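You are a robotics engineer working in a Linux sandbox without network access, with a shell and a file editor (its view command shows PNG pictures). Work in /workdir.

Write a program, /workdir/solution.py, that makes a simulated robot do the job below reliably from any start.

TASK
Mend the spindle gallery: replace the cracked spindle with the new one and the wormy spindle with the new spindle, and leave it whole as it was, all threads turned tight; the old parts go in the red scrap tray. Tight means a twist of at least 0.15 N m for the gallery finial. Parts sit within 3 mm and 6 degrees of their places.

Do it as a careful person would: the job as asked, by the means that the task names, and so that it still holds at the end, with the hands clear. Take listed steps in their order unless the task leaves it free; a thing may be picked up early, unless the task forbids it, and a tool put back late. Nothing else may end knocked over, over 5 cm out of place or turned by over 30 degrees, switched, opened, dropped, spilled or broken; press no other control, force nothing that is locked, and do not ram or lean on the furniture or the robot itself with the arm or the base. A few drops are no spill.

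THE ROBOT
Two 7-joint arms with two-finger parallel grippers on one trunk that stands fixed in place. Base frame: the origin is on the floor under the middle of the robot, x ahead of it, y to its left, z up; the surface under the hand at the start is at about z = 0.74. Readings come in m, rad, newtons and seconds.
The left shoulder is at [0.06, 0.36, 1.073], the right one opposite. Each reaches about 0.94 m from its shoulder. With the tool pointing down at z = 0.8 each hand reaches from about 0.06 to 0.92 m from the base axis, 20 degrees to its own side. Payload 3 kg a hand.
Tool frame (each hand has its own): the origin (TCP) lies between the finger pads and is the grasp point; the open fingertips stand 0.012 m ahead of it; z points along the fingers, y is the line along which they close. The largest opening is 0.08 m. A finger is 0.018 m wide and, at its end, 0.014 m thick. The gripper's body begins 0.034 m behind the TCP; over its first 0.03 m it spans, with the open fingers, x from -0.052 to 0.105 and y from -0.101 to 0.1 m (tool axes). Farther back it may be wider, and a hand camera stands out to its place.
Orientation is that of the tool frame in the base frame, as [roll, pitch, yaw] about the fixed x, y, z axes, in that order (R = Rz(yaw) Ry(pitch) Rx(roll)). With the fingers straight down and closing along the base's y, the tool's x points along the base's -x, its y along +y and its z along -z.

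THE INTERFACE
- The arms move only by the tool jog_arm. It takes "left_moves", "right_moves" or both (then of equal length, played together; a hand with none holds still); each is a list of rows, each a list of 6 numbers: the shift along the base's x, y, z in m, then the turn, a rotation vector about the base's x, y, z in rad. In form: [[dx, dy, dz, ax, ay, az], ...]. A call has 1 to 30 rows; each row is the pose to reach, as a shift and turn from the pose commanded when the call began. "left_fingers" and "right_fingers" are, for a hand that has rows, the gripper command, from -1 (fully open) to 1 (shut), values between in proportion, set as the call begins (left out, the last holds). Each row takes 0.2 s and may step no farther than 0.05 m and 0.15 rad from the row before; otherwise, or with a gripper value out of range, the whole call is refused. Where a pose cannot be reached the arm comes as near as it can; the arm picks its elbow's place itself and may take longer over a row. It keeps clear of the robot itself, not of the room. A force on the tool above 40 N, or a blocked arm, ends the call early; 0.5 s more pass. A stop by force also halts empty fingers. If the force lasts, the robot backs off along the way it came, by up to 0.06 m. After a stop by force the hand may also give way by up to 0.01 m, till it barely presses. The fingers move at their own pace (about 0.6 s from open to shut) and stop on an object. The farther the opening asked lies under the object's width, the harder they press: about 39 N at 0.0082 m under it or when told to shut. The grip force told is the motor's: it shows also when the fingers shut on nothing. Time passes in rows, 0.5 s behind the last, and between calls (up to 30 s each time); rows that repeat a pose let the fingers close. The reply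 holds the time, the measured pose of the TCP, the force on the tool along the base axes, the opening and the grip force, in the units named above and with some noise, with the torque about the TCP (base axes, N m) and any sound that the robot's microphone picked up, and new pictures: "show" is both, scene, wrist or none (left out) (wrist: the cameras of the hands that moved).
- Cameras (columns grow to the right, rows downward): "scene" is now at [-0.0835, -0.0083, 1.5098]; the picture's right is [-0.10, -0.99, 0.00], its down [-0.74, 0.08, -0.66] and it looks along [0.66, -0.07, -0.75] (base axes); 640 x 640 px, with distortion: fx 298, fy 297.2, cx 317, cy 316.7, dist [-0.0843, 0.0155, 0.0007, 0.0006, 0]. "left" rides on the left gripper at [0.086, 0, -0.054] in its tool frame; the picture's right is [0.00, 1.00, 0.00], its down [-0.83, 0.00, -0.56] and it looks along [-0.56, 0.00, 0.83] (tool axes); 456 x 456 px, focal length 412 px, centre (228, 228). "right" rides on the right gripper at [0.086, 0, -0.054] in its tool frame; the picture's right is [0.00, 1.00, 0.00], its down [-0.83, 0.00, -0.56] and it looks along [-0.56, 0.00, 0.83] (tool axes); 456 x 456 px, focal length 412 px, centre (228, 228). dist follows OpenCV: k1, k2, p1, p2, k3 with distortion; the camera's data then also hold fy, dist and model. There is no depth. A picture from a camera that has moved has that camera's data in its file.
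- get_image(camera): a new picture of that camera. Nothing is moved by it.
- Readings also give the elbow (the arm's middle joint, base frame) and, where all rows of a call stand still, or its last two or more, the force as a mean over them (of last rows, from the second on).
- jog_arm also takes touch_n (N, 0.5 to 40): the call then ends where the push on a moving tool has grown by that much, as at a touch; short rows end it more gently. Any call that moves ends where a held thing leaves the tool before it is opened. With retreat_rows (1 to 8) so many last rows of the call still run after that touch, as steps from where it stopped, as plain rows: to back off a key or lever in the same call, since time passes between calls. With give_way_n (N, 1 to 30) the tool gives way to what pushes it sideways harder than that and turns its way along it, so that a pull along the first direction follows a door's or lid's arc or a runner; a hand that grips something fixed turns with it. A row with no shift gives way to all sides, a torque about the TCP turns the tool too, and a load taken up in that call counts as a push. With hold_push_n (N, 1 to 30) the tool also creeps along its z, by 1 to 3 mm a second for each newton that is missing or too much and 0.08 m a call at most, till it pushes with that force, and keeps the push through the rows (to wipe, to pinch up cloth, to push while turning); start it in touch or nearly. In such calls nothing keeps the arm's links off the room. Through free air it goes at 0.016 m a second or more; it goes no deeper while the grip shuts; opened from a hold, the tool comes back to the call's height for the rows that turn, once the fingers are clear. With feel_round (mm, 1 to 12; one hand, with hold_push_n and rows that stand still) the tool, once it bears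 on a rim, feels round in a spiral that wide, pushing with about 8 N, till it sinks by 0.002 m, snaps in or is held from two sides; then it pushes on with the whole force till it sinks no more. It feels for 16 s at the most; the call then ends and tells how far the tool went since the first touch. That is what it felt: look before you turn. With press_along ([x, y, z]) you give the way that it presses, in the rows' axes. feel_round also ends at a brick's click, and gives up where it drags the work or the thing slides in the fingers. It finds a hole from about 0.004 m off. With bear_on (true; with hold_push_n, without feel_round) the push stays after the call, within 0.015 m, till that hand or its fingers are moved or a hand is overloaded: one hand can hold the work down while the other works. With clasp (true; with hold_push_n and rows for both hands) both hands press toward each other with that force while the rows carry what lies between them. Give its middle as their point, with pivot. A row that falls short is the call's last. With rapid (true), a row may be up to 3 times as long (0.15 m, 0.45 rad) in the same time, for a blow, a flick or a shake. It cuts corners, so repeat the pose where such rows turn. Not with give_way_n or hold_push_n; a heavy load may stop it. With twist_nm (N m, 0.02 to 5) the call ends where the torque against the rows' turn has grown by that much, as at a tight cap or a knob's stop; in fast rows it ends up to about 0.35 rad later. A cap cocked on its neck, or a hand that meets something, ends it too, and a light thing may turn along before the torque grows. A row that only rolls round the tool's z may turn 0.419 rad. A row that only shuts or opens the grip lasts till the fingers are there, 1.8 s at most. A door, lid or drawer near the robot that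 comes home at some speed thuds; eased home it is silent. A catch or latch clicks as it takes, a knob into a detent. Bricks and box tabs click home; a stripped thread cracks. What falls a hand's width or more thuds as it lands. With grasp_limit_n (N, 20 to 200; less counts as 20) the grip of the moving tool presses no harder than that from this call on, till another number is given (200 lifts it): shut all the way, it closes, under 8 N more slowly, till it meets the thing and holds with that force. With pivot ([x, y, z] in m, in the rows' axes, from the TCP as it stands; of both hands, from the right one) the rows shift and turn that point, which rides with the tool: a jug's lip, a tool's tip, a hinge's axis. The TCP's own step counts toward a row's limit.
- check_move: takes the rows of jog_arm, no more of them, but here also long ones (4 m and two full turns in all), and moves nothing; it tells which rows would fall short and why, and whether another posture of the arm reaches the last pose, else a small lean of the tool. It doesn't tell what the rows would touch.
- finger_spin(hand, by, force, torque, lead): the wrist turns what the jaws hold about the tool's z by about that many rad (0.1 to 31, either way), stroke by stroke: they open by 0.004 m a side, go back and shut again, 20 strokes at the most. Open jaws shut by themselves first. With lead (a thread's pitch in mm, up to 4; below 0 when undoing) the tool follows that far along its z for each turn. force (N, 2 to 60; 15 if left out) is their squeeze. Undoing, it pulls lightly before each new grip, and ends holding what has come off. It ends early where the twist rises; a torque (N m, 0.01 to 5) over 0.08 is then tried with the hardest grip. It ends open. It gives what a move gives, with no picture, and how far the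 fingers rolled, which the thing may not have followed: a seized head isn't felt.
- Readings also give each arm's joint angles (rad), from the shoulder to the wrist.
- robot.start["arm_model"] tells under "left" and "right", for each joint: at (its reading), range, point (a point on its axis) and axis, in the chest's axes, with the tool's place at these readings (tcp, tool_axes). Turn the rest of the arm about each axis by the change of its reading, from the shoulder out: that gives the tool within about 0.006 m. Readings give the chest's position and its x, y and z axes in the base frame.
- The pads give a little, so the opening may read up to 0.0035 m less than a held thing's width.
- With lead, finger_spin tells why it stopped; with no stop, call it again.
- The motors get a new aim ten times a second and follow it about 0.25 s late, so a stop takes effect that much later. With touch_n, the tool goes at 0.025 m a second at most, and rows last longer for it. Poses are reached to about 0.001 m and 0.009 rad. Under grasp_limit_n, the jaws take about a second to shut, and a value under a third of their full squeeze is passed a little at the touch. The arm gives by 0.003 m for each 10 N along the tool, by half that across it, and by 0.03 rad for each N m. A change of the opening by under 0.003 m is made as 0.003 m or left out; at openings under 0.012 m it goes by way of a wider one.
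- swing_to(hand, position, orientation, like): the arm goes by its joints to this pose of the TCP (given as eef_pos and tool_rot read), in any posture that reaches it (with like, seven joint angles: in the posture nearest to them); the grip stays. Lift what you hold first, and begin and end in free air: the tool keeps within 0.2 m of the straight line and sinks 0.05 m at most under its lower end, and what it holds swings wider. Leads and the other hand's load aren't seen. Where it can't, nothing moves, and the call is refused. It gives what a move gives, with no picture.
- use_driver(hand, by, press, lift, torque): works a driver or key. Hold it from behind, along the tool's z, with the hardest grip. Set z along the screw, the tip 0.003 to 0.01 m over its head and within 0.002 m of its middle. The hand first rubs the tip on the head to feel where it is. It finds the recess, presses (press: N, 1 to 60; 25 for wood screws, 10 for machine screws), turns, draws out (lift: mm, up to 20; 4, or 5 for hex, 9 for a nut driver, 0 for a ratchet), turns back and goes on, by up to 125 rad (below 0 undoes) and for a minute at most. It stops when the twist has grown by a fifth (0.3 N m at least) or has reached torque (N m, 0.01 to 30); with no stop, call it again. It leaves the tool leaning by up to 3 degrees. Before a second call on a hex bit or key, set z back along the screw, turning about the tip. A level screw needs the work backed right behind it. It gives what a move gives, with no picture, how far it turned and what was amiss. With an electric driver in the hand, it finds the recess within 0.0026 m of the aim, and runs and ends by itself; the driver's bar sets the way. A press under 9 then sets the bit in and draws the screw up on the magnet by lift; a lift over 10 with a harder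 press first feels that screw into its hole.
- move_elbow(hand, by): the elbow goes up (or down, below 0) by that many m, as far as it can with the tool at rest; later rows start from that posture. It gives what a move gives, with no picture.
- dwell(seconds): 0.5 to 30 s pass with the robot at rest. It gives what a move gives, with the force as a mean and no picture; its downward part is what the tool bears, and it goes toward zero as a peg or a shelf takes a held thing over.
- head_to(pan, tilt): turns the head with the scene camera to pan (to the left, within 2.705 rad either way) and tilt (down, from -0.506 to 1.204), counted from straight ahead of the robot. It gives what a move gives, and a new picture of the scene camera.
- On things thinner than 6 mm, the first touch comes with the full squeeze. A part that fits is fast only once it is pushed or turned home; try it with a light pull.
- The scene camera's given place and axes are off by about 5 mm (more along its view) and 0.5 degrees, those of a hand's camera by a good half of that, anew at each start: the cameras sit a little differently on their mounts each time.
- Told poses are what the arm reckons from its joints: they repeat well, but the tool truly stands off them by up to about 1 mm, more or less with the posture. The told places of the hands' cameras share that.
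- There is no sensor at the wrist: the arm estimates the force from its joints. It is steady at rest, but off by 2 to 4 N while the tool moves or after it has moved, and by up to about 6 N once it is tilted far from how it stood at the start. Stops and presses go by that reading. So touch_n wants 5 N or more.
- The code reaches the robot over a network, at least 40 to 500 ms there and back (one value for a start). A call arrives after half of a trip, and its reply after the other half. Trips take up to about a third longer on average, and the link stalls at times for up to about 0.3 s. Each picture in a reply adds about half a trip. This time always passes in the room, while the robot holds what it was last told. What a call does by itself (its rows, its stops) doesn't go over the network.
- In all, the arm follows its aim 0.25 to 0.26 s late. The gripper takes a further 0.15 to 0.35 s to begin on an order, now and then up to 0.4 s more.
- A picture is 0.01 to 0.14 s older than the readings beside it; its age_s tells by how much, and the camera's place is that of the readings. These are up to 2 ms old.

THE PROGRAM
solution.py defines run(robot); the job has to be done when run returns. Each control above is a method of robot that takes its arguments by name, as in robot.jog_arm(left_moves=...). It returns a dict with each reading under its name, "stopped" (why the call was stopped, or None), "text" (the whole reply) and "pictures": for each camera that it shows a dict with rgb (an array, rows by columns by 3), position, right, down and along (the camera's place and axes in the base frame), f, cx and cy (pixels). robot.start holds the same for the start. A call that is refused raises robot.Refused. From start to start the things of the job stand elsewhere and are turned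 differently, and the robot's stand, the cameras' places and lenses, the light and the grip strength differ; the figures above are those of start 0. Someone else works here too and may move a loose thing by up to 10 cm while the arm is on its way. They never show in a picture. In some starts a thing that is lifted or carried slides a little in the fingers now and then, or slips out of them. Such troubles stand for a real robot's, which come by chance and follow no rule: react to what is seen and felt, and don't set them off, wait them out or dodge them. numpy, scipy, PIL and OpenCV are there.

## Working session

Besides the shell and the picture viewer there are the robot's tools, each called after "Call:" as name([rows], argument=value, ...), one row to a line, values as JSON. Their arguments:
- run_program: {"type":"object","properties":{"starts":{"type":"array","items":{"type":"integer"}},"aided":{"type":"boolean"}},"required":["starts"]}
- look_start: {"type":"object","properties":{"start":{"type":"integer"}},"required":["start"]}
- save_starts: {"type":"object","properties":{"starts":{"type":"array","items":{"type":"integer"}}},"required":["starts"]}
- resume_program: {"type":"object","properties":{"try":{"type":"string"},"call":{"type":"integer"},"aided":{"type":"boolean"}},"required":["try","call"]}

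Start 0 reads:
time: 0.0
left_eef_pos: [0.6381, 0.2431, 1.1025]
left_tool_rot: [-3.141, 0.0, 3.142]
left_ft_force: [0.0, 0.1, 0.0]
left_torque: [-0.01, 0.0, -0.01]
left_opening: 0.0801
left_gripper_force: 0.1
left_joint angles: [0.136, 0.106, 0.066, 1.854, -0.007, 1.183, 0.206]
left_elbow: [0.1731, 0.3389, 1.379]
right_eef_pos: [0.6591, -0.2148, 1.0621]
right_tool_rot: [3.142, 0.0, 3.141]
right_ft_force: [0.0, 0.0, 0.1]
right_torque: [0.01, 0.0, -0.01]
right_opening: 0.0801
right_gripper_force: 0.1
right_joint angles: [0.162, 0.213, 0.08, 1.815, -0.019, 1.115, 0.25]
right_elbow: [0.2039, -0.3289, 1.3639]
chest position: [-0.0001, -0.0, 1.073]
chest axes: [[1.0, 0.0004, 0.0], [-0.0004, 1.0, 0.0], [0.0, 0.0, 1.0]]
head pan, tilt: [-0.103, 0.843]
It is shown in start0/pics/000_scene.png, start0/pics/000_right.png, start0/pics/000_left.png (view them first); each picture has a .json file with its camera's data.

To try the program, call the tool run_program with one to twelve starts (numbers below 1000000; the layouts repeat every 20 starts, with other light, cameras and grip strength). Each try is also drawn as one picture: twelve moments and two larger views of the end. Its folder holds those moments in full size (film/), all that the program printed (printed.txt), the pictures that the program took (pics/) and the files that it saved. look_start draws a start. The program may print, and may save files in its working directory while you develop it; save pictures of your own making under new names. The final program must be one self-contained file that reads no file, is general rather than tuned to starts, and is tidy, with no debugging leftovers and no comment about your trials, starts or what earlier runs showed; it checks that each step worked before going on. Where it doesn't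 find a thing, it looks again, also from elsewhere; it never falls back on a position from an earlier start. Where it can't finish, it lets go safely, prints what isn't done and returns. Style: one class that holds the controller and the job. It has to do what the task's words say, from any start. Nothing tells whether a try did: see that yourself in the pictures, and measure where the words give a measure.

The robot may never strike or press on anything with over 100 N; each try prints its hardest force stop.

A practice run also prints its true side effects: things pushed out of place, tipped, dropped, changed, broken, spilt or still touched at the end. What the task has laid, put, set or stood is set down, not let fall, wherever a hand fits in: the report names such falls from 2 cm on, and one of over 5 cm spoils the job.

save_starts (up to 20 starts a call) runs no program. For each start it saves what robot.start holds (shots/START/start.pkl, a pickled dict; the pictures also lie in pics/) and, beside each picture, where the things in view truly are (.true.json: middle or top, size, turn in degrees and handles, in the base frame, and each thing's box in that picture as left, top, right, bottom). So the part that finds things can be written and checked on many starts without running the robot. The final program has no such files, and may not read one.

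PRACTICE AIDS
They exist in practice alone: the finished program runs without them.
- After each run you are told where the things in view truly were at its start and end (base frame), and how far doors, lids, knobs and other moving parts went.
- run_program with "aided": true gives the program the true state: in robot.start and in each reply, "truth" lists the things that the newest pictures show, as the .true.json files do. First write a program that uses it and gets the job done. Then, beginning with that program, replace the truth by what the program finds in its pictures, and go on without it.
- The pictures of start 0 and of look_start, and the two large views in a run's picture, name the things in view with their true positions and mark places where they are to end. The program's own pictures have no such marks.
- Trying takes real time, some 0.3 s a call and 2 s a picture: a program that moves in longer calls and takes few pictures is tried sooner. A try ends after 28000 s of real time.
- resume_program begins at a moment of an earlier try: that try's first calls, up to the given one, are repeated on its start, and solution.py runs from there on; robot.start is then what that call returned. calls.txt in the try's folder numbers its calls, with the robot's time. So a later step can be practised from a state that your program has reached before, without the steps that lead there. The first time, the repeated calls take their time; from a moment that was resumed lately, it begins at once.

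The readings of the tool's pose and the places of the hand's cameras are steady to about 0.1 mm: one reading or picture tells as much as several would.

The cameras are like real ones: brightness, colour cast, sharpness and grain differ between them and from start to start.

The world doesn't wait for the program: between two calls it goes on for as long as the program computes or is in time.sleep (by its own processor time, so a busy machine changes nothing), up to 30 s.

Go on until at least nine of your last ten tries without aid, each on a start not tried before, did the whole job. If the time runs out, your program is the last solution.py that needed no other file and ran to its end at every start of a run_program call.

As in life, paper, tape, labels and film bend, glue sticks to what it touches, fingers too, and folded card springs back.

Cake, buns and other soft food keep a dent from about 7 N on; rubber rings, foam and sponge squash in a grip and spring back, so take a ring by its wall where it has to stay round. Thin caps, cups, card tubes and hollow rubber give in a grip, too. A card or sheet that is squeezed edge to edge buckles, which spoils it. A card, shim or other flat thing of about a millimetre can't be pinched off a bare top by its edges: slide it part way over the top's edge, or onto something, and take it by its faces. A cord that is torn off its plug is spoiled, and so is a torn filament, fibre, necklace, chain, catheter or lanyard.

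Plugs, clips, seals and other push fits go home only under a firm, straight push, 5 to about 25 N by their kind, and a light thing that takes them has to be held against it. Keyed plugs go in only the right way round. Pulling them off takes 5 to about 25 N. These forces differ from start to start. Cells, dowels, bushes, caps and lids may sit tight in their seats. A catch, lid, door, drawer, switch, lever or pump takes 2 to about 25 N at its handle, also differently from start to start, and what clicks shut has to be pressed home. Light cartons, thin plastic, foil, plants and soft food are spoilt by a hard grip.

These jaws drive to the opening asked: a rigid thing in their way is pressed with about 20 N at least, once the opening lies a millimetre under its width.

```bash
cd /workdir; ls -laR . | head -50; cat start0/pics/*.json; nproc; free -g; python3 -c "import cv2, scipy, numpy; print(cv2.__version__, scipy.__version__, numpy.__version__)"
```

```text
.:
total 16
drwxr-xr-x  4 agent agent 4096 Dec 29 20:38 .
drwxr-xr-x 22 root  root  4096 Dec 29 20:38 ..
drwxr-xr-x  2 agent agent 4096 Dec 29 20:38 pics
drwxr-xr-x  3 agent agent 4096 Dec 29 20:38 start0

./pics:
total 8
drwxr-xr-x 2 agent agent 4096 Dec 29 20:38 .
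drwxr-xr-x 4 agent agent 4096 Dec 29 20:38 ..

./start0:
total 12
drwxr-xr-x 3 agent agent 4096 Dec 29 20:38 .
drwxr-xr-x 4 agent agent 4096 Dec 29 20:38 ..
drwxr-xr-x 2 agent agent 4096 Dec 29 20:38 pics

./start0/pics:
total 1104
drwxr-xr-x 2 agent agent   4096 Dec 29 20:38 .
drwxr-xr-x 3 agent agent   4096 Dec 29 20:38 ..
-rw-r--r-- 1 agent agent    195 Jan  1  1970 000_left.json
-rw-r--r-- 1 agent agent 278023 Jan  1  1970 000_left.png
-rw-r--r-- 1 agent agent    196 Jan  1  1970 000_right.json
-rw-r--r-- 1 agent agent 255497 Jan  1  1970 000_right.png
-rw-r--r-- 1 agent agent    277 Jan  1  1970 000_scene.json
-rw-r--r-- 1 agent agent 570712 Jan  1  1970 000_scene.png
{"position": [0.5516, 0.244, 1.1572], "right": [-0.0009, 1.0, -0.001], "down": [0.8278, 0.0013, 0.5611], "along": [0.5611, -0.0003, -0.8278], "f": 411.6, "cx": 228.0, "cy": 228.0, "age_s": 0.027}{"position": [0.5728, -0.2159, 1.1168], "right": [-0.0006, 1.0, -0.001], "down": [0.8276, 0.001, 0.5614], "along": [0.5614, -0.0005, -0.8276], "f": 411.6, "cx": 228.0, "cy": 228.0, "age_s": 0.047}{"position": [-0.0835, -0.0083, 1.5098], "right": [-0.1018, -0.9948, 0.0], "down": [-0.7431, 0.076, -0.6649], "along": [0.6614, -0.0677, -0.747], "f": 298.0, "cx": 317.0, "cy": 316.7, "fy": 297.2, "dist": [-0.0843, 0.0155, 0.0007, 0.0006, 0], "model": "radial", "age_s": 0.024}2
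               total        used        free      shared  buff/cache   available
Mem:               3           0           3           0           0           3
Swap:              0           0           0
4.12.0 1.16.1 2.3.5
```

View /workdir/start0/pics/000_scene.png

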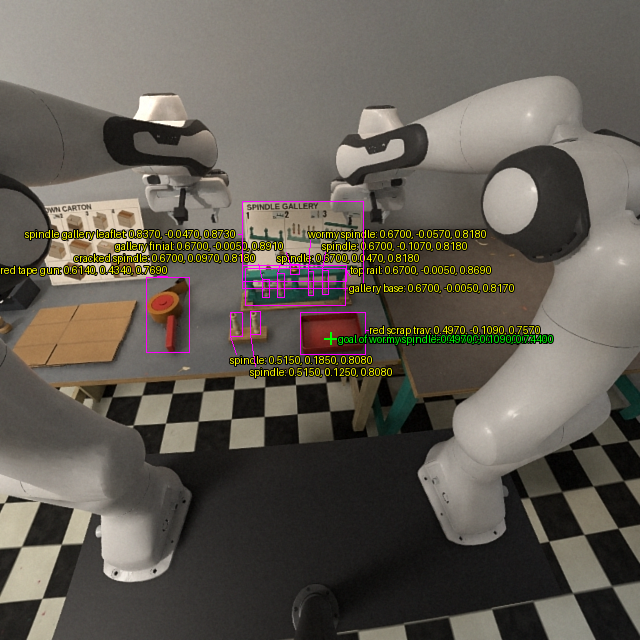

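View /workdir/start0/pics/000_right.png

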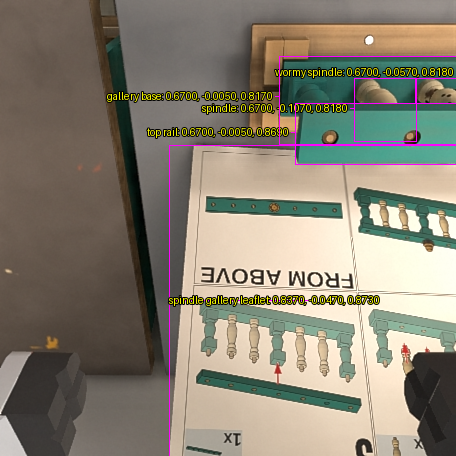

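View /workdir/start0/pics/000_left.png

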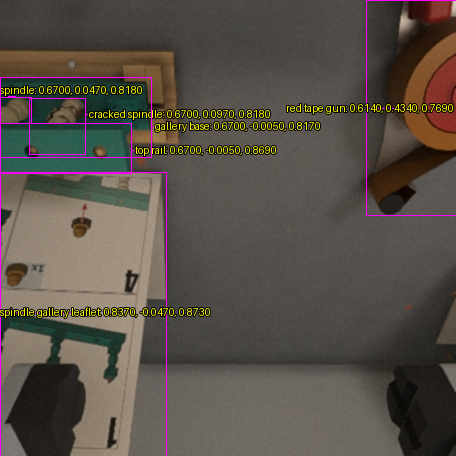

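Call:
save_starts(starts=[0,1,2,3,4,5,6,7,8,9,10,11,12,13,14,15,16,17,18,19])

```text
shots/0: start.pkl, pics/000_scene.true.json, pics/000_right.true.json, pics/000_left.true.json
shots/1: start.pkl, pics/000_scene.true.json, pics/000_right.true.json, pics/000_left.true.json
shots/2: start.pkl, pics/000_scene.true.json, pics/000_right.true.json, pics/000_left.true.json
shots/3: start.pkl, pics/000_scene.true.json, pics/000_right.true.json, pics/000_left.true.json
shots/4: start.pkl, pics/000_scene.true.json, pics/000_right.true.json, pics/000_left.true.json
shots/5: start.pkl, pics/000_scene.true.json, pics/000_right.true.json, pics/000_left.true.json
shots/6: start.pkl, pics/000_scene.true.json, pics/000_right.true.json, pics/000_left.true.json
shots/7: start.pkl, pics/000_scene.true.json, pics/000_right.true.json, pics/000_left.true.json
shots/8: start.pkl, pics/000_scene.true.json, pics/000_right.true.json, pics/000_left.true.json
shots/9: start.pkl, pics/000_scene.true.json, pics/000_right.true.json, pics/000_left.true.json
shots/10: start.pkl, pics/000_scene.true.json, pics/000_right.true.json, pics/000_left.true.json
shots/11: start.pkl, pics/000_scene.true.json, pics/000_right.true.json, pics/000_left.true.json
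shots/12: start.pkl, pics/000_scene.true.json, pics/000_right.true.json, pics/000_left.true.json
shots/13: start.pkl, pics/000_scene.true.json, pics/000_right.true.json, pics/000_left.true.json
shots/14: start.pkl, pics/000_scene.true.json, pics/000_right.true.json, pics/000_left.true.json
shots/15: start.pkl, pics/000_scene.true.json, pics/000_right.true.json, pics/000_left.true.json
shots/16: start.pkl, pics/000_scene.true.json, pics/000_right.true.json, pics/000_left.true.json
shots/17: start.pkl, pics/000_scene.true.json, pics/000_right.true.json, pics/000_left.true.json
shots/18: start.pkl, pics/000_scene.true.json, pics/000_right.true.json, pics/000_left.true.json
shots/19: start.pkl, pics/000_scene.true.json, pics/000_right.true.json, pics/000_left.true.json
```

```bash
cd /workdir; ls shots/0 shots/0/pics; cat shots/0/pics/000_scene.true.json; python3 -c "
import pickle
s=pickle.load(open('shots/0/start.pkl','rb'))
for k,v in s.items():
    if k=='pictures':
        for c,p in v.items(): print(c,{a:(b if a!='rgb' else b.shape) for a,b in p.items()})
    else: print(k,':',v)
"
```

```text
shots/0:
pics
start.pkl

shots/0/pics:
000_left.json
000_left.png
000_left.true.json
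000_right.json
000_right.png
000_right.true.json
000_scene.json
000_scene.png
000_scene.true.json
{"time_s": 0.0, "things": [{"name": "spindle", "centre": [0.515, 0.185, 0.808], "size": [0.021, 0.021, 0.109], "yaw": -90.0, "tilt": 0, "foot_top_z": [0.753, 0.862], "box": [230, 312, 242, 336]}, {"name": "spindle", "centre": [0.67, 0.047, 0.818], "size": [0.021, 0.021, 0.109], "yaw": -90.0, "tilt": 0, "foot_top_z": [0.763, 0.872], "box": [277, 273, 284, 297]}, {"name": "spindle", "centre": [0.515, 0.125, 0.808], "size": [0.021, 0.021, 0.109], "yaw": -90.0, "tilt": 0, "foot_top_z": [0.753, 0.862], "box": [250, 311, 260, 334]}, {"name": "spindle", "centre": [0.67, -0.107, 0.818], "size": [0.021, 0.021, 0.109], "yaw": -90.0, "tilt": 0, "foot_top_z": [0.763, 0.872], "box": [322, 270, 328, 294]}, {"name": "top rail", "centre": [0.67, -0.005, 0.869], "size": [0.34, 0.034, 0.014], "yaw": -90.0, "tilt": 0, "foot_top_z": [0.862, 0.876], "box": [242, 265, 346, 281]}, {"name": "gallery finial", "centre": [0.67, -0.005, 0.891], "size": [0.026, 0.026, 0.03], "yaw": -90.0, "tilt": 0, "foot_top_z": [0.876, 0.906], "box": [290, 264, 299, 274]}, {"name": "cracked spindle", "centre": [0.67, 0.097, 0.818], "size": [0.021, 0.021, 0.109], "yaw": -90.0, "tilt": 0, "foot_top_z": [0.763, 0.872], "box": [262, 279, 269, 297]}, {"name": "wormy spindle", "centre": [0.67, -0.057, 0.818], "size": [0.021, 0.021, 0.109], "yaw": -90.0, "tilt": 0, "foot_top_z": [0.763, 0.872], "box": [308, 271, 313, 295]}, {"name": "scrap tray", "top": [0.497, -0.109, 0.744], "size": [0.184, 0.129], "yaw": -90.0}, {"name": "spindle gallery leaflet", "centre": [0.837, -0.047, 0.873], "size": [0.42, 0.193, 0.265], "yaw": -93.0, "tilt": 0, "foot_top_z": [0.74, 1.005], "box": [242, 201, 363, 288]}, {"name": "gallery base", "centre":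 [0.67, -0.005, 0.817], "size": [0.34, 0.044, 0.13], "yaw": -90.0, "tilt": 0, "foot_top_z": [0.752, 0.882], "box": [245, 268, 345, 305]}, {"name": "red scrap tray", "centre": [0.497, -0.109, 0.757], "size": [0.19, 0.135, 0.035], "yaw": -90.0, "tilt": 0, "foot_top_z": [0.74, 0.775], "box": [300, 312, 365, 354]}, {"name": "red tape gun", "centre": [0.614, 0.434, 0.769], "size": [0.307, 0.125, 0.058], "yaw": 10.0, "tilt": 0, "foot_top_z": [0.74, 0.798], "handles": [[0.525, 0.401, 0.769]], "box": [146, 277, 189, 352]}]}stopped : None
text : time: 0.0
left_eef_pos: [0.6381, 0.2431, 1.1025]
left_tool_rot: [-3.141, 0.0, 3.142]
left_ft_force: [0.0, 0.1, 0.0]
left_torque: [-0.01, 0.0, -0.01]
left_opening: 0.0801
left_gripper_force: 0.1
left_joint angles: [0.136, 0.106, 0.066, 1.854, -0.007, 1.183, 0.206]
left_elbow: [0.1731, 0.3389, 1.379]
right_eef_pos: [0.6591, -0.2148, 1.0621]
right_tool_rot: [3.142, 0.0, 3.141]
right_ft_force: [0.0, 0.0, 0.1]
right_torque: [0.01, 0.0, -0.01]
right_opening: 0.0801
right_gripper_force: 0.1
right_joint angles: [0.162, 0.213, 0.08, 1.815, -0.019, 1.115, 0.25]
right_elbow: [0.2039, -0.3289, 1.3639]
chest position: [-0.0001, -0.0, 1.073]
chest axes: [[1.0, 0.0004, 0.0], [-0.0004, 1.0, 0.0], [0.0, 0.0, 1.0]]
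head pan, tilt: [-0.103, 0.843]
time : 0.0
left_eef_pos : [0.6381, 0.2431, 1.1025]
left_tool_rot : [-3.141, 0.0, 3.142]
left_ft_force : [0.0, 0.1, 0.0]
left_torque : [-0.01, 0.0, -0.01]
left_opening : 0.0801
left_gripper_force : 0.1
left_joint angles : [0.136, 0.106, 0.066, 1.854, -0.007, 1.183, 0.206]
left_elbow : [0.1731, 0.3389, 1.379]
right_eef_pos : [0.6591, -0.2148, 1.0621]
right_tool_rot : [3.142, 0.0, 3.141]
right_ft_force : [0.0, 0.0, 0.1]
right_torque : [0.01, 0.0, -0.01]
right_opening : 0.0801
right_gripper_force : 0.1
right_joint angles : [0.162, 0.213, 0.08, 1.815, -0.019, 1.115, 0.25]
right_elbow : [0.2039, -0.3289, 1.3639]
chest position : [-0.0001, -0.0, 1.073]
chest axes : [[1.0, 0.0004, 0.0], [-0.0004, 1.0, 0.0], [0.0, 0.0, 1.0]]
head pan, tilt : [-0.103, 0.843]
scene {'position': array([-0.0835, -0.0083,  1.5098]), 'right': array([-0.1018, -0.9948,  0.    ]), 'down': array([-0.7431,  0.076 , -0.6649]), 'along': array([ 0.6614, -0.0677, -0.747 ]), 'f': 298.0, 'cx': 317.0, 'cy': 316.7, 'fy': 297.2, 'dist': array([-0.0843,  0.0155,  0.0007,  0.0006,  0.    ]), 'model': 'radial', 'age_s': 0.024, 'rgb': (640, 640, 3)}
right {'position': array([ 0.5728, -0.2159,  1.1168]), 'right': array([-6.e-04,  1.e+00, -1.e-03]), 'down': array([0.8276, 0.001 , 0.5614]), 'along': array([ 5.614e-01, -5.000e-04, -8.276e-01]), 'f': 411.6, 'cx': 228.0, 'cy': 228.0, 'age_s': 0.047, 'rgb': (456, 456, 3)}
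left {'position': array([0.5516, 0.244 , 1.1572]), 'right': array([-9.e-04,  1.e+00, -1.e-03]), 'down': array([0.8278, 0.0013, 0.5611]), 'along': array([ 5.611e-01, -3.000e-04, -8.278e-01]), 'f': 411.6, 'cx': 228.0, 'cy': 228.0, 'age_s': 0.027, 'rgb': (456, 456, 3)}
arm_model : {'left': {'at': [0.13579, 0.10577, 0.06685, 1.85319, -0.0075, 1.18351, 0.20543], 'range': [[-2.86234, 2.86234], [-1.72788, 1.72788], [-2.86234, 2.86234], [0.10472, 3.03687], [-2.86234, 2.86234], [-0.57596, 3.12414], [-3.64774, 2.07694]], 'point': [[0.06, 0.36, 0.0], [0.06, 0.36, 0.0], [0.0931, 0.3555, 0.3142], [0.1734, 0.3389, 0.3055], [0.5521, 0.2608, 0.2367], [0.5521, 0.2608, 0.2367], [0.6382, 0.2429, 0.1296]], 'axis': [[0.0, 0.0, -1.0], [0.1354, 0.9908, 0.0], [-0.1046, 0.0143, -0.9944], [0.2008, 0.9796, -0.007], [-0.9063, 0.1885, 0.3782], [0.2036, 0.9791, -0.0002], [0.0006, 0.0001, 1.0]], 'slides': [False, False, False, False, False, False, False], 'tcp': [0.6382, 0.2429, 0.0296], 'tool_axes': [[-1.0, -0.0004, 0.0006], [-0.0004, 1.0, -0.0001], [-0.0006, -0.0001, -1.0]]}, 'right': {'at': [0.16301, 0.2131, 0.08063, 1.81497, -0.01885, 1.11457, 0.24976], 'range': [[-2.86234, 2.86234], [-1.72788, 1.72788], [-2.86234, 2.86234], [0.10472, 3.03687], [-2.86234, 2.86234], [-0.57596, 3.12414], [-3.64774, 2.07694]], 'point': [[0.06, -0.36, 0.0], [0.06, -0.36, 0.0], [0.1259, -0.3492, 0.3089], [0.2042, -0.3296, 0.2915], [0.5737, -0.2367, 0.1963], [0.5737, -0.2367, 0.1963], [0.659, -0.2149, 0.0892]], 'axis': [[0.0, 0.0, 1.0], [-0.1623, 0.9867, 0.0], [0.2087, 0.0343, 0.9774], [-0.2395, 0.9708, 0.017], [0.8697, 0.2223, -0.4408], [-0.2476, 0.9689, 0.0001], [-0.0002, 0.0, -1.0]], 'slides': [False, False, False, False, False, False, False], 'tcp': [0.6589, -0.2149, -0.0108], 'tool_axes': [[-1.0, -0.0004, 0.0002],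 [-0.0004, 1.0, 0.0], [-0.0002, 0.0, -1.0]]}}
```

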